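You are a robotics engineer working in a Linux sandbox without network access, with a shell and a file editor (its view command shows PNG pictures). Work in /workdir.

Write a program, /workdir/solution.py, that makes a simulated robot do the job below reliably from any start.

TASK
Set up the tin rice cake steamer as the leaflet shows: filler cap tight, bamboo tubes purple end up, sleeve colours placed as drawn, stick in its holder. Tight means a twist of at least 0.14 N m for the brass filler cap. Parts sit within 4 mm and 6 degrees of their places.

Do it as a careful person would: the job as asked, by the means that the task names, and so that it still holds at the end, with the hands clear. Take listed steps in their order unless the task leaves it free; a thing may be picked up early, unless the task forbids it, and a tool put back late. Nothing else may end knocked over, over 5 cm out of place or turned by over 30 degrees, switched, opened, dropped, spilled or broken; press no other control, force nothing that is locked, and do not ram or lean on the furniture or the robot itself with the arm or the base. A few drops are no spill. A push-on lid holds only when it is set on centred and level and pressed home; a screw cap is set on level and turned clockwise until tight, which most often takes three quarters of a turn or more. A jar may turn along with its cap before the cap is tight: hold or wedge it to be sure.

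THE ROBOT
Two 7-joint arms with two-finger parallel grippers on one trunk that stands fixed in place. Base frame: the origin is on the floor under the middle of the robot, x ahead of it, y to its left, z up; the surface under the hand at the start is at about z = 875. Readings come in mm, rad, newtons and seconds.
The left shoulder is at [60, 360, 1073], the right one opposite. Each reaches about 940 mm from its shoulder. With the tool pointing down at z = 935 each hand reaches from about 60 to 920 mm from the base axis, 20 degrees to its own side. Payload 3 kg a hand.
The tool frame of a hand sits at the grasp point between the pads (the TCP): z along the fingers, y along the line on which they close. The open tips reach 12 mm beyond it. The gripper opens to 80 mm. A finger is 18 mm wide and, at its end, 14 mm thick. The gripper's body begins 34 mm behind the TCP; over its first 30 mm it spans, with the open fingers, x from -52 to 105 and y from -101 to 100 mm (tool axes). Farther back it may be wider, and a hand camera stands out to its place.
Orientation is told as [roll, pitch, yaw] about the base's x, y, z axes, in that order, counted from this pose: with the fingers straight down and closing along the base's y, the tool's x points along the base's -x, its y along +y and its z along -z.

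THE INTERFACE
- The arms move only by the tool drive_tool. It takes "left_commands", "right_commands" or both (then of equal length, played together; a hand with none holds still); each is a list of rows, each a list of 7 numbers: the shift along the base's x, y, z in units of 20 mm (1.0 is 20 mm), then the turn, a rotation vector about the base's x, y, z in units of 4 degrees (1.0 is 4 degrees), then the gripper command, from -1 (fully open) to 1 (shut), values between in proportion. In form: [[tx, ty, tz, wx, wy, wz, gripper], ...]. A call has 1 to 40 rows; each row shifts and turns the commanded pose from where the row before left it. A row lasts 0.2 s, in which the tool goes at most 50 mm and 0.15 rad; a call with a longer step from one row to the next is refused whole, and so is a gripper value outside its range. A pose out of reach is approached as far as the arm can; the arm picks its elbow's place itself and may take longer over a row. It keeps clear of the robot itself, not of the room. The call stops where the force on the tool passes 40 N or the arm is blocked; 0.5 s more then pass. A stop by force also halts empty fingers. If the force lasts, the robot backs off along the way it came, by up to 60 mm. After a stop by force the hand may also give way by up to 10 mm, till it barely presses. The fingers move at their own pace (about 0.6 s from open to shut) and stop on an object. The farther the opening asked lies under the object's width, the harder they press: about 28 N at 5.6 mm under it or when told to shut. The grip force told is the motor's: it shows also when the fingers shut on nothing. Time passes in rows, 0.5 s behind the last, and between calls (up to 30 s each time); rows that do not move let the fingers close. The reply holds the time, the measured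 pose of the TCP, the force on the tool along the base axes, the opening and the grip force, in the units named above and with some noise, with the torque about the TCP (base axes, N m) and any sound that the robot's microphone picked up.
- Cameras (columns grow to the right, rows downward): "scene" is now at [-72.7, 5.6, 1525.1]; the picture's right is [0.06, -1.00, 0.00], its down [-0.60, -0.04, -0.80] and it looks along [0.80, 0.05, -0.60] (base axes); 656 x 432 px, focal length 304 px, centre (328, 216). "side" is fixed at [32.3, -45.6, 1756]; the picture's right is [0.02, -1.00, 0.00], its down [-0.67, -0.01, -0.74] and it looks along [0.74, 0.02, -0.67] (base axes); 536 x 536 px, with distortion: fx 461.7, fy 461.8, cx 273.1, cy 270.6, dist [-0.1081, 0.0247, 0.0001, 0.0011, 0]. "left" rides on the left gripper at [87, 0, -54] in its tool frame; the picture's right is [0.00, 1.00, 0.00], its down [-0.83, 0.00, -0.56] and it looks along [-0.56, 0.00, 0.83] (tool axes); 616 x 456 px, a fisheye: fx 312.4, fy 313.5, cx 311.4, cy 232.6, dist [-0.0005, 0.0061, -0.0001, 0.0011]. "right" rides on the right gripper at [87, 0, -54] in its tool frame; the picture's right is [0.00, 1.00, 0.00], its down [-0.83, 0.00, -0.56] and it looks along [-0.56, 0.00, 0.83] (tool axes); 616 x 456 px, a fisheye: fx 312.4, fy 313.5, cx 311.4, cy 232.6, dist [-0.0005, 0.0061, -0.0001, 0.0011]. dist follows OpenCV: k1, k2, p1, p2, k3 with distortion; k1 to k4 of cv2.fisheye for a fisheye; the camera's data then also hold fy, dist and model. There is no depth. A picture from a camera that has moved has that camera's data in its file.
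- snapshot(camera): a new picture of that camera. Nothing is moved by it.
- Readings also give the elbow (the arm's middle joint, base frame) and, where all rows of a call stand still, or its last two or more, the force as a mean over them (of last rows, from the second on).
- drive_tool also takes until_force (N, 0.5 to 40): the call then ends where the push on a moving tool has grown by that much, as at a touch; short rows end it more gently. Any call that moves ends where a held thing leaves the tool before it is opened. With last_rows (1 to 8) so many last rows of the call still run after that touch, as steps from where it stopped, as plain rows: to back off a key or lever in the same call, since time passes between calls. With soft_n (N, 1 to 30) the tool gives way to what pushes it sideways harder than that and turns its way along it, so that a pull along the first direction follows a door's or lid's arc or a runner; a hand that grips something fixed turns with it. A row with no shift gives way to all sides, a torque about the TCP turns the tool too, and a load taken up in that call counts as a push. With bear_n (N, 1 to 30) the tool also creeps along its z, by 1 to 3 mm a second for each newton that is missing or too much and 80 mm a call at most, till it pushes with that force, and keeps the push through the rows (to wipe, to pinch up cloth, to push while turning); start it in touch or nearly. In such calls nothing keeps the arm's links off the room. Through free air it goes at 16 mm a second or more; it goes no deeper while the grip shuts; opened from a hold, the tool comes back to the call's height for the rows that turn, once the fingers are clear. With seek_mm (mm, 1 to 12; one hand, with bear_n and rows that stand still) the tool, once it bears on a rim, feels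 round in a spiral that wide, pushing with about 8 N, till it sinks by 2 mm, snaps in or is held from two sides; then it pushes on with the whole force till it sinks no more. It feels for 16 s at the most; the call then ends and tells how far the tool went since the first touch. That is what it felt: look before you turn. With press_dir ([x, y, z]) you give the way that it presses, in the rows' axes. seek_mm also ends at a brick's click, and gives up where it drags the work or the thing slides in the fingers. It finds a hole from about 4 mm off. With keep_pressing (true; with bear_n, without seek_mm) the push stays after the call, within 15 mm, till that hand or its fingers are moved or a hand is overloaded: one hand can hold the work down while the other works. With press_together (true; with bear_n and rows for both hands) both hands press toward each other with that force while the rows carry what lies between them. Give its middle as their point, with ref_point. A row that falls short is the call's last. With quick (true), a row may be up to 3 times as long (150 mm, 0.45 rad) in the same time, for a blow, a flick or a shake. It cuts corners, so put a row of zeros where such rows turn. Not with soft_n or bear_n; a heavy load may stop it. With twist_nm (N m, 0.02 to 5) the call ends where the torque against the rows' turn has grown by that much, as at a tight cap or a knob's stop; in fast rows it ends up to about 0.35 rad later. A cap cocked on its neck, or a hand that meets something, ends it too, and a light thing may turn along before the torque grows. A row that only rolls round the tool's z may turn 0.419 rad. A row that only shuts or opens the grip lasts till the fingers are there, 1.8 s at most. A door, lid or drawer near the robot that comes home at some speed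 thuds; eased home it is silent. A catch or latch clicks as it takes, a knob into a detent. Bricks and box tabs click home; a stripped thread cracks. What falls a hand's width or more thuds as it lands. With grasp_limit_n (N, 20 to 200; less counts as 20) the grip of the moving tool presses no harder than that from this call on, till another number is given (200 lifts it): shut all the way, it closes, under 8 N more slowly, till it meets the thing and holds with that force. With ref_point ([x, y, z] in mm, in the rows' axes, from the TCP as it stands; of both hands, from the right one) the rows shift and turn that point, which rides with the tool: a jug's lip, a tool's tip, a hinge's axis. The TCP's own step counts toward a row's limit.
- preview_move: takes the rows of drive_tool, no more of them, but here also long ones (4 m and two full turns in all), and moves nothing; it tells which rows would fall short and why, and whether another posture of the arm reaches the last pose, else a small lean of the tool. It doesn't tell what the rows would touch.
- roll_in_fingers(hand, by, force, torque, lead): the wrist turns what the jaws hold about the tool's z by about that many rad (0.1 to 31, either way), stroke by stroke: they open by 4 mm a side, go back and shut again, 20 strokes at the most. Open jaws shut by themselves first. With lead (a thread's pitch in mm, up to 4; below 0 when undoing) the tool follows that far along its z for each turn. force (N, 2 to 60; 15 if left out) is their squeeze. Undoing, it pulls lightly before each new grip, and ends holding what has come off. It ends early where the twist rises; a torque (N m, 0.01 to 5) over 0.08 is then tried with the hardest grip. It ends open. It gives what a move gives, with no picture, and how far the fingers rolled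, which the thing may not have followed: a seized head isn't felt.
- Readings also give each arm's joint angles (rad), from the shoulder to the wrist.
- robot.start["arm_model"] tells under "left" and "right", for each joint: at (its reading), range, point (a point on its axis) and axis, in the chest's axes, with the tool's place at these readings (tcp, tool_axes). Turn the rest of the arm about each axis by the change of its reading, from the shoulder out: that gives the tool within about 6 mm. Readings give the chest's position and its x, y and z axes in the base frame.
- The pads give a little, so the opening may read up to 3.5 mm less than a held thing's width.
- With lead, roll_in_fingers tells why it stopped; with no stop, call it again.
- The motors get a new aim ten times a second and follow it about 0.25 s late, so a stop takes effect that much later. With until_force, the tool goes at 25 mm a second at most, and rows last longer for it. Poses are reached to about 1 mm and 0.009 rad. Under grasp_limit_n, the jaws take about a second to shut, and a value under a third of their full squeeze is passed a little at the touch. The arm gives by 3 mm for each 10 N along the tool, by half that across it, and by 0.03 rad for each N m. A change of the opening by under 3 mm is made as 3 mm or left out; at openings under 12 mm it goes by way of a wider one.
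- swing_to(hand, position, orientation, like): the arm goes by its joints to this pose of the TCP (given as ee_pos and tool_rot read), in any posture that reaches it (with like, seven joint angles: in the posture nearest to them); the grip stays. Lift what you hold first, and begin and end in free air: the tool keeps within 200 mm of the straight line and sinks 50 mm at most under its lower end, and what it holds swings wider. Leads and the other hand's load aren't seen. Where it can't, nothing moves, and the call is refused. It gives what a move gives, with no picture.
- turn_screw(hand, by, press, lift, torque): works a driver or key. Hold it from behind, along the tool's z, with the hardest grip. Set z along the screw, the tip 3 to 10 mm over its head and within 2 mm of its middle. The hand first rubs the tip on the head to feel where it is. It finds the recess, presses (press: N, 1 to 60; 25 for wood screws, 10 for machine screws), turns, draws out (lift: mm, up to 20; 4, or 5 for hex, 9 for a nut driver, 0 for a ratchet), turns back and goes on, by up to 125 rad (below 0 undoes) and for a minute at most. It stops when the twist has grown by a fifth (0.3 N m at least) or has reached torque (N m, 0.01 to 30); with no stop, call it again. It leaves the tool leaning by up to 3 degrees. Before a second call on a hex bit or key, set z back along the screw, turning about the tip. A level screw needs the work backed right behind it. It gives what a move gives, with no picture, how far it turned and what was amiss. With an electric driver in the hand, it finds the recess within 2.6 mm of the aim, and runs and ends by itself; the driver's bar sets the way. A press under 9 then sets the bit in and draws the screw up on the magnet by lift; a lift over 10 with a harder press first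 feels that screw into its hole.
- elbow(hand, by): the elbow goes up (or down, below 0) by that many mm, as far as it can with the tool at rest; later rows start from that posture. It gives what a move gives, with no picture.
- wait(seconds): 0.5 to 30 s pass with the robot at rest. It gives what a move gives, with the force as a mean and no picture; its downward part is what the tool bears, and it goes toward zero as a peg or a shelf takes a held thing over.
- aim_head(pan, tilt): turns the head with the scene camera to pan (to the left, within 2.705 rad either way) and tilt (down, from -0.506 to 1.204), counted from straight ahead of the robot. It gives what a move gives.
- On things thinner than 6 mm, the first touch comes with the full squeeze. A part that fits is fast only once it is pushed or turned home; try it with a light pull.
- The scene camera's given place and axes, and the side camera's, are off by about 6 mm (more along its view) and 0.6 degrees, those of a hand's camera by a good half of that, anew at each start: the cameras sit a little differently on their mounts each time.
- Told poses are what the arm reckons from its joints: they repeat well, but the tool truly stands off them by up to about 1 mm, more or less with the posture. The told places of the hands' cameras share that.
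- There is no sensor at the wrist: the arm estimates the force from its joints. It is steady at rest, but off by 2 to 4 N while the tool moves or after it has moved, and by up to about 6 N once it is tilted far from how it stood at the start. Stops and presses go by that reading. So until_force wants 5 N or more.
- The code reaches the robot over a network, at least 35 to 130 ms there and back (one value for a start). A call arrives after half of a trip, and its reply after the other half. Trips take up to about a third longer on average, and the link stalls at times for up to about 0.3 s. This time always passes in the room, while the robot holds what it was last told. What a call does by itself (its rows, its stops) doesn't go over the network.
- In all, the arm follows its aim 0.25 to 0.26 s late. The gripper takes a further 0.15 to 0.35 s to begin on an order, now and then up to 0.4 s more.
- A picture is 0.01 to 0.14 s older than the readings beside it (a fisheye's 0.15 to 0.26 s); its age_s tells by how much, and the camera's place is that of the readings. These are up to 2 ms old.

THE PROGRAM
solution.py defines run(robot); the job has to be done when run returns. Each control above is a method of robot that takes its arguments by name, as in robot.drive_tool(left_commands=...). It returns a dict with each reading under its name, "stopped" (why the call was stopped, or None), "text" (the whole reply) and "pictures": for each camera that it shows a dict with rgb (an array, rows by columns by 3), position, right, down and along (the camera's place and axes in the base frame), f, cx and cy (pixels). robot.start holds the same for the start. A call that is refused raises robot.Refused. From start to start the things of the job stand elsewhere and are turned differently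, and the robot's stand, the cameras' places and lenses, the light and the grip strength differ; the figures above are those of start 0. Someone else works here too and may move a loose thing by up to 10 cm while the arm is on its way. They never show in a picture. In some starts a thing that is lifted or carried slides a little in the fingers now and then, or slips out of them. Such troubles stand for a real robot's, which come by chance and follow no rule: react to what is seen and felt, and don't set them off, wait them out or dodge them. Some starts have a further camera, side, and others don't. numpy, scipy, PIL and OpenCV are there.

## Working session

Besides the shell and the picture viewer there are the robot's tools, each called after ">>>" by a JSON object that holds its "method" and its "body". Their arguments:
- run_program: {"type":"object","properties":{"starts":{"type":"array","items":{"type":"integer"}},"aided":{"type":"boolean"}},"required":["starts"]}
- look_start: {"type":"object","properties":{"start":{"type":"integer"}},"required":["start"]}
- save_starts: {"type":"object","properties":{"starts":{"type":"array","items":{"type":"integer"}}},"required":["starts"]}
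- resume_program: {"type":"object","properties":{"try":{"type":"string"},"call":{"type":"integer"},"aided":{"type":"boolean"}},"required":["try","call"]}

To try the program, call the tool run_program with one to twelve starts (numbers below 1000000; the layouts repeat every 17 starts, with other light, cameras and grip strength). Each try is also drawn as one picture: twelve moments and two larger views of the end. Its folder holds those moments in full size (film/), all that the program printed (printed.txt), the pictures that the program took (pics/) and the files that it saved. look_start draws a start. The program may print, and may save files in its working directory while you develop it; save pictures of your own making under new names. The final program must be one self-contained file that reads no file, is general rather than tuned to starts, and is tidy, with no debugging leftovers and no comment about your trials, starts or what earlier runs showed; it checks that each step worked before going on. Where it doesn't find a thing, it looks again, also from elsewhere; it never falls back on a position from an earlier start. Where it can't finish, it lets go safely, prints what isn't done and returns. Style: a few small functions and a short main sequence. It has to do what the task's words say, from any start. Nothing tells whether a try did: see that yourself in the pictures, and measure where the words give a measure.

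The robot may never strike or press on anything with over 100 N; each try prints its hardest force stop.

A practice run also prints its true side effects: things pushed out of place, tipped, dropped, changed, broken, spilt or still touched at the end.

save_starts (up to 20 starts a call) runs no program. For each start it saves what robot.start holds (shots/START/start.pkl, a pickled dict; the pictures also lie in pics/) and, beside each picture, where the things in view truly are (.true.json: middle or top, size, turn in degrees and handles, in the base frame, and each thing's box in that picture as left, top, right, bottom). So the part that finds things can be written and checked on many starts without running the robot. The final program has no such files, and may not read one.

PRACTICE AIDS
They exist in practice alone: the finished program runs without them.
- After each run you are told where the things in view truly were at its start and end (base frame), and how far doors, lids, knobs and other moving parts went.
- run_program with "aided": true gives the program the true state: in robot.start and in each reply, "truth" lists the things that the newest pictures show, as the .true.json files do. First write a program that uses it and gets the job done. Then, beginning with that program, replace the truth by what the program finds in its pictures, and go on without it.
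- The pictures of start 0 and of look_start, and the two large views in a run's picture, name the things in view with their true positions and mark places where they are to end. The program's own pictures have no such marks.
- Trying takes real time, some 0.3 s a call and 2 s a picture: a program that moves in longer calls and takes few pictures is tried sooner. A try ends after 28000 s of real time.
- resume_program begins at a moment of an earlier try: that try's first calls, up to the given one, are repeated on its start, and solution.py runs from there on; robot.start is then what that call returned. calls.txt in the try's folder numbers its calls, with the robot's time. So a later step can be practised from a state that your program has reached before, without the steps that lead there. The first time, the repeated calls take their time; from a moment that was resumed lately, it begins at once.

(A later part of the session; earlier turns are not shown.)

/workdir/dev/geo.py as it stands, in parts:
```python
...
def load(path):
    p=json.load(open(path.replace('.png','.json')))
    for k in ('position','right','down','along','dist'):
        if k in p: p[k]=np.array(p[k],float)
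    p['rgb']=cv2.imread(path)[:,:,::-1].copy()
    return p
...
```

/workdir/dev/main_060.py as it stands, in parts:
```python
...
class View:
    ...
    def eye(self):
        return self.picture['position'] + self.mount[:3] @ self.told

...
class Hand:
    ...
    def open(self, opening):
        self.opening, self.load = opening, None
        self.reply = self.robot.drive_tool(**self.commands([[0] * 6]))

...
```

View /tmp/end.png

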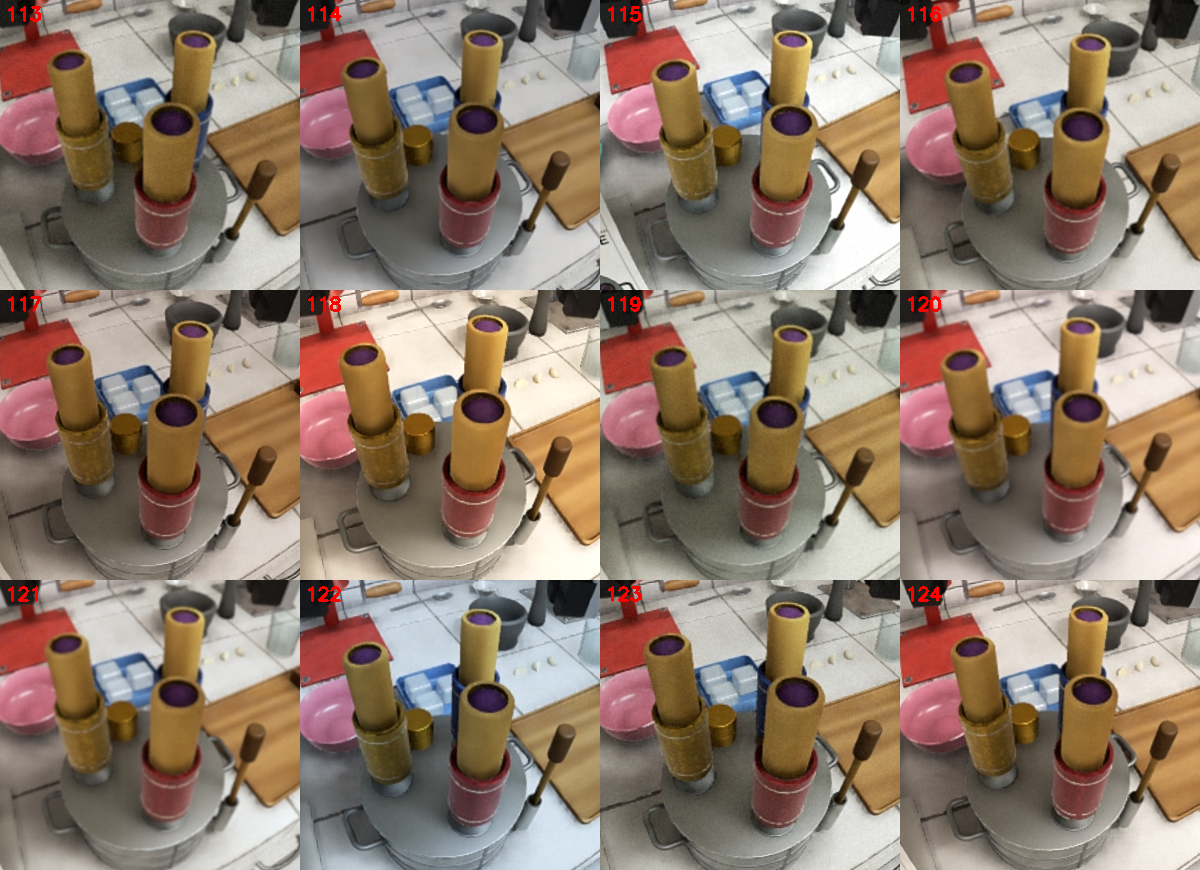

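View /tmp/b.png

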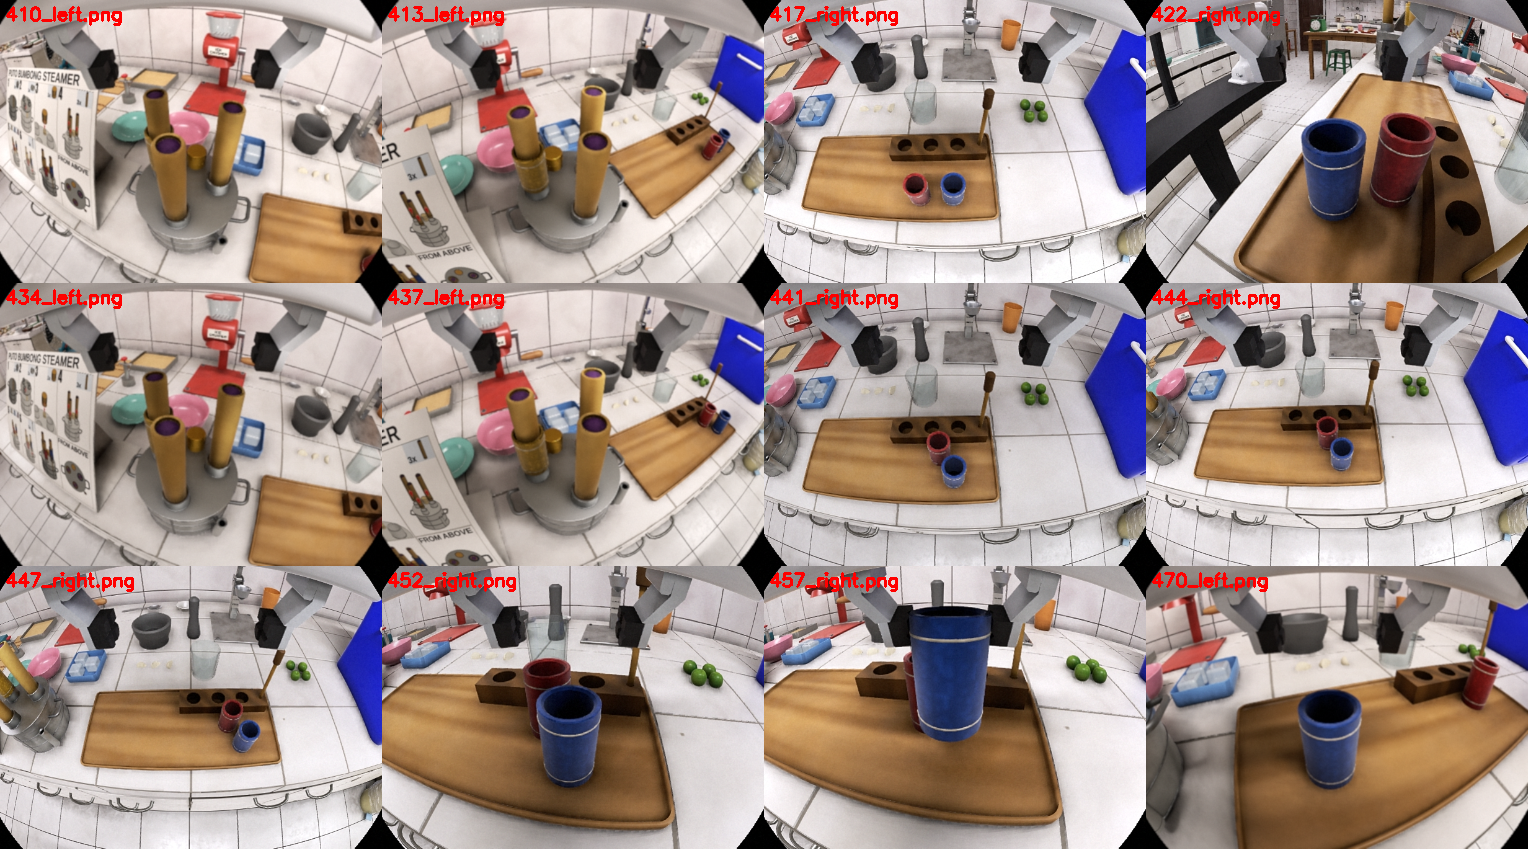

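>>> {"method": "run_program", "body": {"starts": [125,126,127,128,129,130,131,132,133,134,135,136]}}

```text
start 125: the program ran to its end; ended at 906 s after 502 calls; force stops 0; side effects: none; picture: runs/061_start125/film.png
truly, at the start (base frame, mm): tin steamer boiler middle [657.0, 251.0, 935.0], turned -91.0 degrees; tin nozzle lid middle [698.0, -4.0, 898.0], turned -59.0 degrees; bamboo tube middle [743.0, -159.0, 956.0], turned -94.0 degrees; cloth grip sleeve middle [637.0, -188.0, 916.0], turned -94.0 degrees; bamboo tube middle [739.0, -215.0, 956.0], turned -94.0 degrees; cloth grip sleeve middle [633.0, -252.0, 916.0], turned -94.0 degrees; bamboo tube middle [735.0, -271.0, 956.0], turned -94.0 degrees; cloth grip sleeve middle [642.0, -124.0, 916.0], turned -94.0 degrees; push stick middle [730.0, -317.0, 969.0], turned -94.0 degrees; brass filler cap middle [632.0, -306.0, 897.0], turned -94.0 degrees; ice block middle [861.0, 188.0, 896.0], turned -180.0 degrees; steamer parts tray middle [690.0, -122.0, 892.0], turned -94.0 degrees; melamine bowl middle [885.0, 325.0, 903.0], turned -180.0 degrees; ice block middle [885.0, 140.0, 896.0], turned -180.0 degrees; ice tub middle [885.0, 165.0, 890.0], turned -180.0 degrees; ice block middle [909.0, 188.0, 896.0], turned -180.0 degrees
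truly, at the end (base frame, mm): tin steamer boiler middle [657.0, 251.0, 935.0], turned -92.0 degrees; tin nozzle lid middle [657.0, 253.0, 990.0], turned -93.0 degrees; bamboo tube middle [680.0, 297.0, 1058.0], turned 15.0 degrees; cloth grip sleeve middle [607.0, 256.0, 1042.0], turned -60.0 degrees; bamboo tube middle [675.0, 207.0, 1058.0], turned 21.0 degrees; cloth grip sleeve middle [676.0, 208.0, 1042.0], turned 2.0 degrees; bamboo tube middle [607.0, 256.0, 1058.0], turned 18.0 degrees; cloth grip sleeve middle [681.0, 297.0, 1042.0], turned -57.0 degrees; push stick middle [592.0, 180.0, 986.0], turned -52.0 degrees; brass filler cap middle [712.0, 249.0, 1000.0], turned 173.0 degrees; steamer leaflet middle [674.0, 617.0, 1008.0], turned -92.0 degrees; steamer parts tray middle [690.0, -122.0, 892.0], turned -94.0 degrees
truly, parts that move: bowl cabinet left drawer slides from 0 (shut) to 328 (open) mm: 0 at the start, 0 to 0 on the way, 0 at the end; bowl cabinet right drawer slides from 0 (shut) to 328 (open) mm: 0 at the start, 0 to 0 on the way, 0 at the end; ice crusher lid turns from 0 (shut) to 110 (open) degrees: -0 at the start, -0 to -0 on the way, -0 at the end
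The steamer is set up.

start 126: the program ran to its end; ended at 880 s after 487 calls; force stops 0; side effects: none; picture: runs/061_start126/film.png
truly, at the start (base frame, mm): tin steamer boiler middle [686.0, 253.0, 935.0], turned -96.0 degrees; tin nozzle lid middle [683.0, -9.0, 898.0], turned -57.0 degrees; bamboo tube middle [733.0, -161.0, 956.0], turned -92.0 degrees; cloth grip sleeve middle [629.0, -194.0, 916.0], turned -92.0 degrees; bamboo tube middle [731.0, -217.0, 956.0], turned -92.0 degrees; cloth grip sleeve middle [627.0, -258.0, 916.0], turned -92.0 degrees; bamboo tube middle [730.0, -273.0, 956.0], turned -92.0 degrees; cloth grip sleeve middle [631.0, -130.0, 916.0], turned -92.0 degrees; push stick middle [727.0, -320.0, 969.0], turned -92.0 degrees; brass filler cap middle [628.0, -312.0, 897.0], turned -92.0 degrees; ice block middle [861.0, 188.0, 896.0], turned 180.0 degrees; ice block middle [885.0, 140.0, 896.0], turned 180.0 degrees; steamer parts tray middle [679.0, -127.0, 892.0], turned -92.0 degrees; ice tub middle [885.0, 165.0, 890.0], turned 180.0 degrees; ice block middle [909.0, 188.0, 896.0], turned 180.0 degrees; garlic clove middle [890.0, -10.0, 882.0], turned -90.0 degrees
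truly, at the end (base frame, mm): tin steamer boiler middle [686.0, 252.0, 935.0], turned -97.0 degrees; tin nozzle lid middle [686.0, 252.0, 990.0], turned -97.0 degrees; bamboo tube middle [713.0, 294.0, 1058.0], turned 29.0 degrees; cloth grip sleeve middle [636.0, 258.0, 1042.0], turned -56.0 degrees; bamboo tube middle [702.0, 204.0, 1058.0], turned 15.0 degrees; cloth grip sleeve middle [702.0, 203.0, 1042.0], turned -5.0 degrees; bamboo tube middle [636.0, 258.0, 1058.0], turned 23.0 degrees; cloth grip sleeve middle [714.0, 294.0, 1042.0], turned -57.0 degrees; push stick middle [615.0, 186.0, 986.0], turned -51.0 degrees; brass filler cap middle [740.0, 245.0, 1000.0], turned 166.0 degrees; steamer leaflet middle [677.0, 607.0, 1008.0], turned -87.0 degrees; steamer parts tray middle [679.0, -127.0, 892.0], turned -92.0 degrees
truly, parts that move: bowl cabinet left drawer slides from 0 (shut) to 328 (open) mm: 0 at the start, 0 to 0 on the way, 0 at the end; bowl cabinet right drawer slides from 0 (shut) to 328 (open) mm: 0 at the start, 0 to 0 on the way, 0 at the end; ice crusher lid turns from 0 (shut) to 110 (open) degrees: -0 at the start, -0 to -0 on the way, -0 at the end
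The steamer is set up.

start 127: the program ran to its end; ended at 878 s after 505 calls; force stops 0; side effects: none; picture: runs/061_start127/film.png
truly, at the start (base frame, mm): tin steamer boiler middle [688.0, 308.0, 935.0], turned -89.0 degrees; tin nozzle lid middle [679.0, 39.0, 898.0], turned -54.0 degrees; bamboo tube middle [738.0, -110.0, 956.0], turned -89.0 degrees; cloth grip sleeve middle [636.0, -149.0, 916.0], turned -89.0 degrees; bamboo tube middle [739.0, -166.0, 956.0], turned -89.0 degrees; cloth grip sleeve middle [637.0, -213.0, 916.0], turned -89.0 degrees; bamboo tube middle [740.0, -222.0, 956.0], turned -89.0 degrees; cloth grip sleeve middle [634.0, -85.0, 916.0], turned -89.0 degrees; push stick middle [740.0, -269.0, 969.0], turned -89.0 degrees; brass filler cap middle [641.0, -267.0, 897.0], turned -89.0 degrees; steamer parts tray middle [682.0, -79.0, 892.0], turned -89.0 degrees; ice block middle [861.0, 238.0, 896.0], turned -180.0 degrees; ice block middle [885.0, 190.0, 896.0], turned -180.0 degrees; ice tub middle [885.0, 215.0, 890.0], turned -180.0 degrees; ice block middle [909.0, 238.0, 896.0], turned -180.0 degrees; calamansi middle [849.0, -407.0, 889.0], turned -101.0 degrees
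truly, at the end (base frame, mm): tin steamer boiler middle [688.0, 306.0, 935.0], turned -89.0 degrees; tin nozzle lid middle [687.0, 306.0, 990.0], turned -89.0 degrees; bamboo tube middle [707.0, 352.0, 1058.0], turned 23.0 degrees; cloth grip sleeve middle [637.0, 305.0, 1042.0], turned -51.0 degrees; bamboo tube middle [708.0, 262.0, 1058.0], turned 19.0 degrees; cloth grip sleeve middle [709.0, 262.0, 1042.0], turned -1.0 degrees; bamboo tube middle [637.0, 306.0, 1058.0], turned 27.0 degrees; cloth grip sleeve middle [707.0, 352.0, 1042.0], turned -54.0 degrees; push stick middle [628.0, 232.0, 986.0], turned -50.0 degrees; brass filler cap middle [743.0, 307.0, 1000.0], turned 170.0 degrees; steamer leaflet middle [698.0, 658.0, 1008.0], turned -90.0 degrees
truly, parts that move: bowl cabinet left drawer slides from 0 (shut) to 328 (open) mm: 0 at the start, 0 to 0 on the way, 0 at the end; bowl cabinet right drawer slides from 0 (shut) to 328 (open) mm: 0 at the start, 0 to 0 on the way, 0 at the end; ice crusher lid turns from 0 (shut) to 110 (open) degrees: -0 at the start, -0 to -0 on the way, -0 at the end
The steamer is set up.

start 128: the program ran to its end; ended at 1043 s after 662 calls; force stops 0; side effects: none; picture: runs/061_start128/film.png
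truly, at the start (base frame, mm): tin steamer boiler middle [669.0, 194.0, 935.0], turned -94.0 degrees; tin nozzle lid middle [678.0, -62.0, 898.0], turned -56.0 degrees; bamboo tube middle [730.0, -214.0, 956.0], turned -91.0 degrees; cloth grip sleeve middle [627.0, -248.0, 916.0], turned -91.0 degrees; bamboo tube middle [729.0, -270.0, 956.0], turned -91.0 degrees; cloth grip sleeve middle [625.0, -312.0, 916.0], turned -91.0 degrees; bamboo tube middle [728.0, -326.0, 956.0], turned -91.0 degrees; cloth grip sleeve middle [628.0, -184.0, 916.0], turned -91.0 degrees; push stick middle [726.0, -373.0, 969.0], turned -91.0 degrees; brass filler cap middle [627.0, -366.0, 897.0], turned -91.0 degrees; steamer parts tray middle [676.0, -180.0, 892.0], turned -91.0 degrees; ice block middle [861.0, 138.0, 896.0], turned -180.0 degrees; ice block middle [885.0, 90.0, 896.0], turned -180.0 degrees
truly, at the end (base frame, mm): tin steamer boiler middle [668.0, 194.0, 935.0], turned -94.0 degrees; tin nozzle lid middle [667.0, 194.0, 990.0], turned -95.0 degrees; bamboo tube middle [691.0, 238.0, 1058.0], turned 8.0 degrees; cloth grip sleeve middle [617.0, 199.0, 1042.0], turned -59.0 degrees; bamboo tube middle [684.0, 147.0, 1058.0], turned 25.0 degrees; cloth grip sleeve middle [684.0, 148.0, 1042.0], turned -12.0 degrees; bamboo tube middle [616.0, 199.0, 1058.0], turned 22.0 degrees; cloth grip sleeve middle [692.0, 237.0, 1042.0], turned -48.0 degrees; push stick middle [878.0, -390.0, 881.0], turned 75.0 degrees; brass filler cap middle [722.0, 190.0, 1000.0], turned 167.0 degrees; steamer leaflet middle [674.0, 540.0, 1008.0], turned -87.0 degrees; steamer parts tray middle [676.0, -180.0, 892.0], turned -91.0 degrees
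truly, parts that move: bowl cabinet left drawer slides from 0 (shut) to 328 (open) mm: 0 at the start, 0 to 0 on the way, 0 at the end; bowl cabinet right drawer slides from 0 (shut) to 328 (open) mm: 0 at the start, 0 to 0 on the way, 0 at the end
put in the stick: it has slid too far in the fingers
While putting it back: it came down on something
put in the stick: there is no room for the right hand
put in the stick: there is no room for the right hand
put in the stick: there is no room for the right hand
put in the stick: there is no room for the right hand
put in the stick: there is no room for the right hand
put in the stick: there is no room for the right hand
put in the stick: there is no room for the right hand
Not done: put in the stick, and all that follows it.

start 129: the program ran to its end; ended at 952 s after 536 calls; force stops 0; side effects: none; picture: runs/061_start129/film.png
truly, at the start (base frame, mm): tin steamer boiler middle [682.0, 203.0, 935.0], turned -95.0 degrees; tin nozzle lid middle [686.0, -53.0, 898.0], turned -57.0 degrees; bamboo tube middle [736.0, -206.0, 956.0], turned -92.0 degrees; cloth grip sleeve middle [632.0, -239.0, 916.0], turned -92.0 degrees; bamboo tube middle [735.0, -262.0, 956.0], turned -92.0 degrees; cloth grip sleeve middle [630.0, -303.0, 916.0], turned -92.0 degrees; bamboo tube middle [733.0, -318.0, 956.0], turned -92.0 degrees; cloth grip sleeve middle [634.0, -175.0, 916.0], turned -92.0 degrees; push stick middle [729.0, -364.0, 969.0], turned -92.0 degrees; brass filler cap middle [632.0, -357.0, 897.0], turned -92.0 degrees; steamer parts tray middle [682.0, -171.0, 892.0], turned -92.0 degrees
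truly, at the end (base frame, mm): tin steamer boiler middle [682.0, 200.0, 935.0], turned -97.0 degrees; tin nozzle lid middle [681.0, 200.0, 990.0], turned -96.0 degrees; bamboo tube middle [706.0, 243.0, 1058.0], turned 6.0 degrees; cloth grip sleeve middle [631.0, 206.0, 1042.0], turned -44.0 degrees; bamboo tube middle [697.0, 153.0, 1058.0], turned 24.0 degrees; cloth grip sleeve middle [697.0, 153.0, 1042.0], turned -57.0 degrees; bamboo tube middle [631.0, 205.0, 1058.0], turned 21.0 degrees; cloth grip sleeve middle [707.0, 244.0, 1042.0], turned -49.0 degrees; push stick middle [612.0, 133.0, 987.0], turned -51.0 degrees; brass filler cap middle [737.0, 194.0, 1000.0], turned -176.0 degrees; steamer leaflet middle [678.0, 562.0, 1008.0], turned -86.0 degrees; steamer parts tray middle [683.0, -171.0, 892.0], turned -92.0 degrees
truly, parts that move: bowl cabinet left drawer slides from 0 (shut) to 328 (open) mm: 0 at the start, 0 to 0 on the way, 0 at the end; bowl cabinet right drawer slides from 0 (shut) to 328 (open) mm: 0 at the start, 0 to 0 on the way, 0 at the end; ice crusher lid turns from 0 (shut) to 110 (open) degrees: -0 at the start, -0 to -0 on the way, -0 at the end
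put in the red sleeve: it is no longer there
The steamer is set up.

start 130: the program ran to its end; ended at 2029 s after 732 calls; force stops 0; side effects: none; picture: runs/061_start130/film.png
truly, at the start (base frame, mm): tin steamer boiler middle [679.0, 196.0, 935.0], turned -96.0 degrees; tin nozzle lid middle [690.0, -62.0, 898.0], turned -55.0 degrees; bamboo tube middle [745.0, -213.0, 956.0], turned -90.0 degrees; cloth grip sleeve middle [642.0, -249.0, 916.0], turned -90.0 degrees; bamboo tube middle [745.0, -269.0, 956.0], turned -90.0 degrees; cloth grip sleeve middle [642.0, -313.0, 916.0], turned -90.0 degrees; bamboo tube middle [745.0, -325.0, 956.0], turned -90.0 degrees; cloth grip sleeve middle [642.0, -185.0, 916.0], turned -90.0 degrees; push stick middle [743.0, -371.0, 969.0], turned -90.0 degrees; brass filler cap middle [645.0, -367.0, 897.0], turned -90.0 degrees; ice block middle [861.0, 138.0, 896.0], turned -180.0 degrees; steamer parts tray middle [690.0, -180.0, 892.0], turned -90.0 degrees; ice block middle [885.0, 90.0, 896.0], turned -180.0 degrees; ice tub middle [885.0, 115.0, 890.0], turned -180.0 degrees; ice block middle [909.0, 138.0, 896.0], turned -180.0 degrees
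truly, at the end (base frame, mm): tin steamer boiler middle [680.0, 194.0, 935.0], turned -98.0 degrees; tin nozzle lid middle [679.0, 194.0, 990.0], turned -97.0 degrees; bamboo tube middle [706.0, 236.0, 1058.0], turned 18.0 degrees; cloth grip sleeve middle [643.0, 26.0, 921.0], turned -62.0 degrees; bamboo tube middle [694.0, 146.0, 1058.0], turned 16.0 degrees; cloth grip sleeve middle [694.0, 146.0, 1042.0], turned -13.0 degrees; bamboo tube middle [629.0, 200.0, 1058.0], turned 22.0 degrees; cloth grip sleeve middle [706.0, 236.0, 1042.0], turned -56.0 degrees; push stick middle [745.0, -371.0, 968.0], turned -90.0 degrees; brass filler cap middle [734.0, 187.0, 1000.0], turned 178.0 degrees; steamer leaflet middle [677.0, 545.0, 1008.0], turned -89.0 degrees; steamer parts tray middle [690.0, -180.0, 892.0], turned -90.0 degrees
truly, parts that move: bowl cabinet left drawer slides from 0 (shut) to 328 (open) mm: 0 at the start, 0 to 0 on the way, 0 at the end; bowl cabinet right drawer slides from 0 (shut) to 328 (open) mm: 0 at the start, 0 to 0 on the way, 0 at the end
put in the red sleeve: it slipped out of the fingers
While searching: the left hand cannot look there
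put in the red sleeve: cannot find the red sleeve
While searching: the left hand cannot look there
put in the red sleeve: cannot find the red sleeve
While searching: the left hand cannot look there
put in the red sleeve: cannot find the red sleeve
While searching: the left hand cannot look there
put in the red sleeve: cannot find the red sleeve
While searching: the left hand cannot look there
put in the red sleeve: cannot find the red sleeve
While searching: the left hand cannot look there
put in the red sleeve: cannot find the red sleeve
While searching: the left hand cannot look there
put in the red sleeve: cannot find the red sleeve
Not done: put in the red sleeve, and all that follows it.

start 131: the program ran to its end; ended at 998 s after 553 calls; force stops 0; side effects: none; picture: runs/061_start131/film.png
truly, at the start (base frame, mm): tin steamer boiler middle [665.0, 245.0, 935.0], turned -90.0 degrees; tin nozzle lid middle [690.0, -12.0, 898.0], turned -55.0 degrees; bamboo tube middle [745.0, -163.0, 956.0], turned -90.0 degrees; cloth grip sleeve middle [642.0, -199.0, 916.0], turned -90.0 degrees; bamboo tube middle [745.0, -219.0, 956.0], turned -90.0 degrees; cloth grip sleeve middle [642.0, -263.0, 916.0], turned -90.0 degrees; bamboo tube middle [745.0, -275.0, 956.0], turned -90.0 degrees; cloth grip sleeve middle [642.0, -135.0, 916.0], turned -90.0 degrees; push stick middle [743.0, -322.0, 969.0], turned -90.0 degrees; brass filler cap middle [645.0, -317.0, 897.0], turned -90.0 degrees; steamer parts tray middle [690.0, -130.0, 892.0], turned -90.0 degrees; drinking glass middle [860.0, -185.0, 918.0], turned 180.0 degrees; calamansi middle [849.0, -458.0, 889.0], turned -101.0 degrees; calamansi middle [851.0, -499.0, 888.0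], turned 180.0 degrees; calamansi middle [892.0, -457.0, 888.0], turned -59.0 degrees; calamansi middle [888.0, -500.0, 888.0], turned -140.0 degrees
truly, at the end (base frame, mm): tin steamer boiler middle [665.0, 244.0, 935.0], turned -92.0 degrees; tin nozzle lid middle [665.0, 243.0, 990.0], turned -93.0 degrees; bamboo tube middle [689.0, 288.0, 1058.0], turned 9.0 degrees; cloth grip sleeve middle [614.0, 246.0, 1042.0], turned -56.0 degrees; bamboo tube middle [683.0, 197.0, 1058.0], turned 15.0 degrees; cloth grip sleeve middle [684.0, 197.0, 1042.0], turned -71.0 degrees; bamboo tube middle [615.0, 246.0, 1058.0], turned 15.0 degrees; cloth grip sleeve middle [689.0, 287.0, 1042.0], turned -96.0 degrees; push stick middle [602.0, 175.0, 987.0], turned -48.0 degrees; brass filler cap middle [720.0, 241.0, 1000.0], turned -174.0 degrees; steamer leaflet middle [695.0, 628.0, 1008.0], turned -90.0 degrees; steamer parts tray middle [691.0, -130.0, 892.0], turned -90.0 degrees
truly, parts that move: bowl cabinet left drawer slides from 0 (shut) to 328 (open) mm: 0 at the start, 0 to 0 on the way, 0 at the end; bowl cabinet right drawer slides from 0 (shut) to 328 (open) mm: 0 at the start, 0 to 0 on the way, 0 at the end; ice crusher lid turns from 0 (shut) to 110 (open) degrees: -0 at the start, -0 to -0 on the way, -0 at the end
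put in the front tube: it has slid too far in the fingers
put in the yellow sleeve: it is no longer there
The steamer is set up.

start 132: the program ran to its end; ended at 931 s after 528 calls; force stops 0; side effects: none; picture: runs/061_start132/film.png
truly, at the start (base frame, mm): tin steamer boiler middle [659.0, 211.0, 935.0], turned -91.0 degrees; tin nozzle lid middle [681.0, -65.0, 898.0], turned -52.0 degrees; bamboo tube middle [744.0, -212.0, 956.0], turned -87.0 degrees; cloth grip sleeve middle [643.0, -254.0, 916.0], turned -87.0 degrees; bamboo tube middle [747.0, -268.0, 956.0], turned -87.0 degrees; cloth grip sleeve middle [646.0, -318.0, 916.0], turned -87.0 degrees; bamboo tube middle [750.0, -324.0, 956.0], turned -87.0 degrees; cloth grip sleeve middle [639.0, -190.0, 916.0], turned -87.0 degrees; push stick middle [751.0, -371.0, 969.0], turned -87.0 degrees; brass filler cap middle [652.0, -372.0, 897.0], turned -87.0 degrees; steamer parts tray middle [687.0, -182.0, 892.0], turned -87.0 degrees
truly, at the end (base frame, mm): tin steamer boiler middle [658.0, 211.0, 935.0], turned -91.0 degrees; tin nozzle lid middle [657.0, 211.0, 990.0], turned -92.0 degrees; bamboo tube middle [679.0, 256.0, 1058.0], turned 13.0 degrees; cloth grip sleeve middle [607.0, 212.0, 1042.0], turned -51.0 degrees; bamboo tube middle [676.0, 165.0, 1058.0], turned 20.0 degrees; cloth grip sleeve middle [677.0, 165.0, 1042.0], turned -1.0 degrees; bamboo tube middle [607.0, 212.0, 1058.0], turned 17.0 degrees; cloth grip sleeve middle [680.0, 255.0, 1042.0], turned -63.0 degrees; push stick middle [597.0, 139.0, 987.0], turned -43.0 degrees; brass filler cap middle [713.0, 210.0, 1000.0], turned 3.0 degrees; steamer leaflet middle [690.0,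 550.0, 1008.0], turned -90.0 degrees; steamer parts tray middle [687.0, -182.0, 892.0], turned -87.0 degrees
truly, parts that move: bowl cabinet left drawer slides from 0 (shut) to 328 (open) mm: 0 at the start, 0 to 0 on the way, 0 at the end; bowl cabinet right drawer slides from 0 (shut) to 328 (open) mm: 0 at the start, 0 to 0 on the way, 0 at the end
put in the blue sleeve: it is no longer there
The steamer is set up.

start 133: the program ran to its end; ended at 913 s after 488 calls; force stops 0; side effects: none; picture: runs/061_start133/film.png
truly, at the start (base frame, mm): tin steamer boiler middle [761.0, 152.0, 935.0], turned -89.0 degrees; tin nozzle lid middle [732.0, -108.0, 898.0], turned -57.0 degrees; bamboo tube middle [781.0, -261.0, 956.0], turned -92.0 degrees; cloth grip sleeve middle [677.0, -293.0, 916.0], turned -92.0 degrees; bamboo tube middle [779.0, -317.0, 956.0], turned -92.0 degrees; cloth grip sleeve middle [674.0, -357.0, 916.0], turned -92.0 degrees; bamboo tube middle [777.0, -372.0, 956.0], turned -92.0 degrees; cloth grip sleeve middle [679.0, -229.0, 916.0], turned -92.0 degrees; push stick middle [773.0, -419.0, 969.0], turned -92.0 degrees; brass filler cap middle [675.0, -411.0, 897.0], turned -92.0 degrees
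truly, at the end (base frame, mm): tin steamer boiler middle [760.0, 151.0, 935.0], turned -89.0 degrees; tin nozzle lid middle [760.0, 151.0, 990.0], turned -90.0 degrees; bamboo tube middle [780.0, 196.0, 1058.0], turned 5.0 degrees; cloth grip sleeve middle [710.0, 151.0, 1042.0], turned -60.0 degrees; bamboo tube middle [781.0, 105.0, 1058.0], turned 12.0 degrees; cloth grip sleeve middle [781.0, 106.0, 1042.0], turned 18.0 degrees; bamboo tube middle [710.0, 151.0, 1058.0], turned 18.0 degrees; cloth grip sleeve middle [780.0, 196.0, 1042.0], turned -49.0 degrees; push stick middle [699.0, 76.0, 986.0], turned -53.0 degrees; brass filler cap middle [815.0, 152.0, 1000.0], turned -176.0 degrees; steamer leaflet middle [746.0, 521.0, 1008.0], turned -89.0 degrees; steamer parts tray middle [727.0, -226.0, 892.0], turned -92.0 degrees
truly, parts that move: bowl cabinet left drawer slides from 0 (shut) to 328 (open) mm: 0 at the start, 0 to 0 on the way, 0 at the end; mould plunger slides from 0 (shut) to 12 (open) mm: -0 at the start, -0 to -0 on the way, -0 at the end; ice crusher lid turns from 0 (shut) to 110 (open) degrees: -0 at the start, -0 to -0 on the way, -0 at the end; bowl cabinet right drawer slides from 0 (shut) to 328 (open) mm: 0 at the start, 0 to 0 on the way, 0 at the end
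The steamer is set up.

start 134: the program ran to its end; ended at 900 s after 506 calls; force stops 0; side effects: none; picture: runs/061_start134/film.png
truly, at the start (base frame, mm): tin steamer boiler middle [667.0, 196.0, 935.0], turned -94.0 degrees; tin nozzle lid middle [696.0, -56.0, 898.0], turned -54.0 degrees; bamboo tube middle [754.0, -205.0, 956.0], turned -89.0 degrees; cloth grip sleeve middle [652.0, -244.0, 916.0], turned -89.0 degrees; bamboo tube middle [756.0, -261.0, 956.0], turned -89.0 degrees; cloth grip sleeve middle [654.0, -308.0, 916.0], turned -89.0 degrees; bamboo tube middle [757.0, -317.0, 956.0], turned -89.0 degrees; cloth grip sleeve middle [651.0, -180.0, 916.0], turned -89.0 degrees; push stick middle [756.0, -364.0, 969.0], turned -89.0 degrees; brass filler cap middle [658.0, -362.0, 897.0], turned -89.0 degrees; steamer parts tray middle [699.0, -174.0, 892.0], turned -89.0 degrees
truly, at the end (base frame, mm): tin steamer boiler middle [667.0, 196.0, 935.0], turned -93.0 degrees; tin nozzle lid middle [667.0, 197.0, 990.0], turned -94.0 degrees; bamboo tube middle [690.0, 240.0, 1058.0], turned 8.0 degrees; cloth grip sleeve middle [617.0, 199.0, 1042.0], turned -56.0 degrees; bamboo tube middle [685.0, 151.0, 1058.0], turned 26.0 degrees; cloth grip sleeve middle [685.0, 151.0, 1042.0], turned -12.0 degrees; bamboo tube middle [617.0, 200.0, 1058.0], turned 13.0 degrees; cloth grip sleeve middle [691.0, 240.0, 1042.0], turned -65.0 degrees; push stick middle [601.0, 126.0, 986.0], turned -46.0 degrees; brass filler cap middle [722.0, 193.0, 1000.0], turned 179.0 degrees; steamer leaflet middle [689.0, 568.0, 1008.0], turned -88.0 degrees; steamer parts tray middle [698.0, -174.0, 892.0], turned -89.0 degrees
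truly, parts that move: bowl cabinet left drawer slides from 0 (shut) to 328 (open) mm: 0 at the start, 0 to 0 on the way, 0 at the end; bowl cabinet right drawer slides from 0 (shut) to 328 (open) mm: 0 at the start, 0 to 0 on the way, 0 at the end
The steamer is set up.

start 135: the program ran to its end; ended at 905 s after 519 calls; force stops 0; side effects: none; picture: runs/061_start135/film.png
truly, at the start (base frame, mm): tin steamer boiler middle [703.0, 236.0, 935.0], turned -87.0 degrees; tin nozzle lid middle [690.0, -12.0, 898.0], turned -55.0 degrees; bamboo tube middle [745.0, -163.0, 956.0], turned -90.0 degrees; cloth grip sleeve middle [642.0, -199.0, 916.0], turned -90.0 degrees; bamboo tube middle [745.0, -219.0, 956.0], turned -90.0 degrees; cloth grip sleeve middle [642.0, -263.0, 916.0], turned -90.0 degrees; bamboo tube middle [745.0, -275.0, 956.0], turned -90.0 degrees; cloth grip sleeve middle [642.0, -135.0, 916.0], turned -90.0 degrees; push stick middle [743.0, -321.0, 969.0], turned -90.0 degrees; brass filler cap middle [645.0, -317.0, 897.0], turned -90.0 degrees; steamer parts tray middle [690.0, -130.0, 892.0], turned -90.0 degrees; ice block middle [861.0, 188.0, 896.0], turned -180.0 degrees; ice block middle [885.0, 140.0, 896.0], turned -180.0 degrees; drinking glass middle [860.0, -185.0, 918.0], turned -180.0 degrees; calamansi middle [849.0, -457.0, 889.0], turned -101.0 degrees; ice tub middle [885.0, 165.0, 890.0], turned -180.0 degrees
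truly, at the end (base frame, mm): tin steamer boiler middle [704.0, 235.0, 935.0], turned -89.0 degrees; tin nozzle lid middle [704.0, 234.0, 990.0], turned -89.0 degrees; bamboo tube middle [724.0, 279.0, 1058.0], turned 39.0 degrees; cloth grip sleeve middle [654.0, 232.0, 1042.0], turned -66.0 degrees; bamboo tube middle [725.0, 188.0, 1058.0], turned 25.0 degrees; cloth grip sleeve middle [725.0, 189.0, 1042.0], turned -74.0 degrees; bamboo tube middle [654.0, 233.0, 1058.0], turned 22.0 degrees; cloth grip sleeve middle [724.0, 279.0, 1042.0], turned -42.0 degrees; push stick middle [645.0, 162.0, 987.0], turned -52.0 degrees; brass filler cap middle [759.0, 235.0, 1000.0], turned 165.0 degrees; steamer leaflet middle [691.0, 600.0, 1008.0], turned -92.0 degrees; steamer parts tray middle [690.0, -130.0, 892.0], turned -90.0 degrees
truly, parts that move: bowl cabinet left drawer slides from 0 (shut) to 328 (open) mm: 0 at the start, 0 to 0 on the way, 0 at the end; ice crusher lid turns from 0 (shut) to 110 (open) degrees: -0 at the start, -0 to -0 on the way, -0 at the end; bowl cabinet right drawer slides from 0 (shut) to 328 (open) mm: 0 at the start, 0 to 0 on the way, 0 at the end
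put in the yellow sleeve: it is no longer there
The steamer is set up.

start 136: the program ran to its end; ended at 892 s after 494 calls; force stops 0; side effects: none; picture: runs/061_start136/film.png
truly, at the start (base frame, mm): tin steamer boiler middle [735.0, 253.0, 935.0], turned -95.0 degrees; tin nozzle lid middle [743.0, -6.0, 898.0], turned -53.0 degrees; bamboo tube middle [803.0, -155.0, 956.0], turned -88.0 degrees; cloth grip sleeve middle [701.0, -194.0, 916.0], turned -88.0 degrees; bamboo tube middle [805.0, -211.0, 956.0], turned -88.0 degrees; cloth grip sleeve middle [703.0, -258.0, 916.0], turned -88.0 degrees; bamboo tube middle [807.0, -267.0, 956.0], turned -88.0 degrees; cloth grip sleeve middle [699.0, -130.0, 916.0], turned -88.0 degrees; push stick middle [807.0, -313.0, 969.0], turned -88.0 degrees; brass filler cap middle [708.0, -312.0, 897.0], turned -88.0 degrees; steamer parts tray middle [747.0, -124.0, 892.0], turned -88.0 degrees
truly, at the end (base frame, mm): tin steamer boiler middle [735.0, 251.0, 935.0], turned -96.0 degrees; tin nozzle lid middle [734.0, 251.0, 990.0], turned -96.0 degrees; bamboo tube middle [760.0, 293.0, 1058.0], turned 8.0 degrees; cloth grip sleeve middle [684.0, 256.0, 1042.0], turned -46.0 degrees; bamboo tube middle [751.0, 203.0, 1058.0], turned 15.0 degrees; cloth grip sleeve middle [751.0, 203.0, 1042.0], turned -62.0 degrees; bamboo tube middle [684.0, 256.0, 1058.0], turned 22.0 degrees; cloth grip sleeve middle [761.0, 293.0, 1042.0], turned -47.0 degrees; push stick middle [668.0, 185.0, 987.0], turned -50.0 degrees; brass filler cap middle [790.0, 246.0, 1000.0], turned -174.0 degrees; steamer leaflet middle [733.0, 616.0, 1008.0], turned -90.0 degrees
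truly, parts that move: bowl cabinet left drawer slides from 0 (shut) to 328 (open) mm: 0 at the start, 0 to 0 on the way, 0 at the end; baking cabinet right drawer slides from 0 (shut) to 328 (open) mm: 0 at the start, 0 to 0 on the way, 0 at the end; bowl cabinet right drawer slides from 0 (shut) to 328 (open) mm: 0 at the start, 0 to 0 on the way, 0 at the end; ice crusher lid turns from 0 (shut) to 110 (open) degrees: -0 at the start, -0 to -0 on the way, -0 at the end
The steamer is set up.
```

```bash
cd /workdir
cat > dev/pm.py <<'E'
"""pm.py RUN first last [scale] : montage of the program's pictures between two call numbers"""
import cv2,glob,numpy as np,sys,json
r,a,b=sys.argv[1],int(sys.argv[2]),int(sys.argv[3]); s=float(sys.argv[4]) if len(sys.argv)>4 else .62
fs=[f for f in sorted(glob.glob(f'/workdir/runs/{r}/pics/*.png')) if a<=int(f.split('/')[-1].split('_')[0])<=b][:12]
ims=[]; n=4 if s<.7 else 3 if s<.9 else 2
for f in fs:
    im=cv2.resize(cv2.imread(f)[::-1,::-1],None,fx=s,fy=s); cv2.putText(im,f.split('/')[-1],(5,20),0,.6,(0,0,255),2); ims.append(im)
    print(f.split('/')[-1],np.round(json.load(open(f[:-3]+'json'))['position']))
while len(ims)%n: ims.append(0*ims[0])
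cv2.imwrite('/tmp/b.png',np.vstack([np.hstack(ims[i:i+n]) for i in range(0,len(ims),n)]))
E
ls runs/061_start128/pics/*.png | sed 's/.*\///' | awk -F_ '$1>470 && $1<620' | tr '\n' ' '; echo; ls runs/061_start130/pics/*.png | sed 's/.*\///' | awk -F_ '$1>440 && $1<580' | tr '\n' ' '
```

```text
471_right.png 476_right.png 488_left.png 493_left.png 497_left.png 505_left.png 508_left.png 512_right.png 516_right.png 521_right.png 546_left.png 549_left.png 553_right.png 556_right.png 559_right.png 563_right.png 566_right.png 582_left.png 585_left.png 589_right.png 604_left.png 607_left.png 612_right.png 
443_right.png 457_left.png 462_left.png 466_left.png 474_left.png 477_left.png 481_right.png 485_right.png 490_right.png 502_left.png 507_left.png 517_left.png 520_left.png 525_right.png 529_left.png 532_left.png 535_left.png 539_left.png 542_left.png 545_left.png 549_left.png 552_left.png 558_left.png 561_left.png 566_right.png 570_left.png 573_left.png 576_left.png 579_left.png 
```

```bash
cd /workdir; dev/py dev/pm.py 061_start128 510 567 .8; cp /tmp/b.png /tmp/b1.png; sed -n '512,545p' runs/061_start128/calls.txt | tr '\n' ';'; dev/py dev/pm.py 061_start130 500 555; sed -n '500,518p' runs/061_start130/calls.txt | tr '\n' ';'
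```

```text
512_right.png [ 582. -376. 1252.]
516_right.png [ 622. -373. 1103.]
521_right.png [ 624. -372. 1092.]
546_left.png [ 515.  140. 1244.]
549_left.png [ 520.  263. 1244.]
553_right.png [ 592. -375. 1252.]
556_right.png [ 588. -425. 1260.]
559_right.png [ 587. -325. 1261.]
563_right.png [ 735. -353. 1048.]
566_right.png [ 755. -474. 1047.]
512 901.1 s drive_tool;513 901.1 s snapshot;514 904.0 s drive_tool;515 904.8 s drive_tool;516 904.8 s snapshot;517 905.0 s preview_move;518 905.1 s preview_move;519 905.1 s preview_move;520 905.2 s preview_move;521 905.2 s preview_move;522 905.3 s preview_move;523 905.3 s preview_move;524 905.4 s preview_move;525 907.4 s wait;526 908.2 s drive_tool;527 908.9 s drive_tool;528 912.0 s drive_tool;529 915.2 s drive_tool;530 917.8 s drive_tool;531 918.6 s drive_tool;532 918.6 s snapshot;533 921.3 s drive_tool;534 922.0 s drive_tool;535 922.1 s snapshot;536 925.7 s drive_tool;537 928.3 s drive_tool;538 929.0 s drive_tool;539 929.1 s snapshot;540 929.7 s preview_move;541 929.8 s preview_move;542 929.8 s preview_move;543 929.9 s preview_move;544 929.9 s preview_move;545 930.0 s preview_move;502_left.png [ 582.    7. 1021.]
507_left.png [ 579.    7. 1010.]
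517_left.png [ 526.  137. 1245.]
520_left.png [ 532.  260. 1245.]
525_right.png [ 545. -159. 1251.]
529_left.png [ 484.    3. 1261.]
532_left.png [ 484.  103. 1261.]
535_left.png [ 475. -198. 1230.]
539_left.png [ 479.  -79. 1261.]
542_left.png [ 480.  187. 1261.]
545_left.png [ 530.  272. 1260.]
549_left.png [ 517.  158. 1261.]
500 971.7 s snapshot;501 1003.8 s wait;502 1004.6 s drive_tool;503 1005.5 s drive_tool;504 1009.5 s drive_tool;505 1010.3 s drive_tool;506 1010.4 s snapshot;507 1013.3 s drive_tool;508 1014.1 s drive_tool;509 1014.2 s snapshot;510 1017.7 s drive_tool;511 1020.6 s drive_tool;512 1021.4 s drive_tool;513 1021.5 s snapshot;514 1024.9 s drive_tool;515 1028.4 s drive_tool;516 1029.2 s drive_tool;517 1029.3 s snapshot;518 1031.2 s drive_tool;
```

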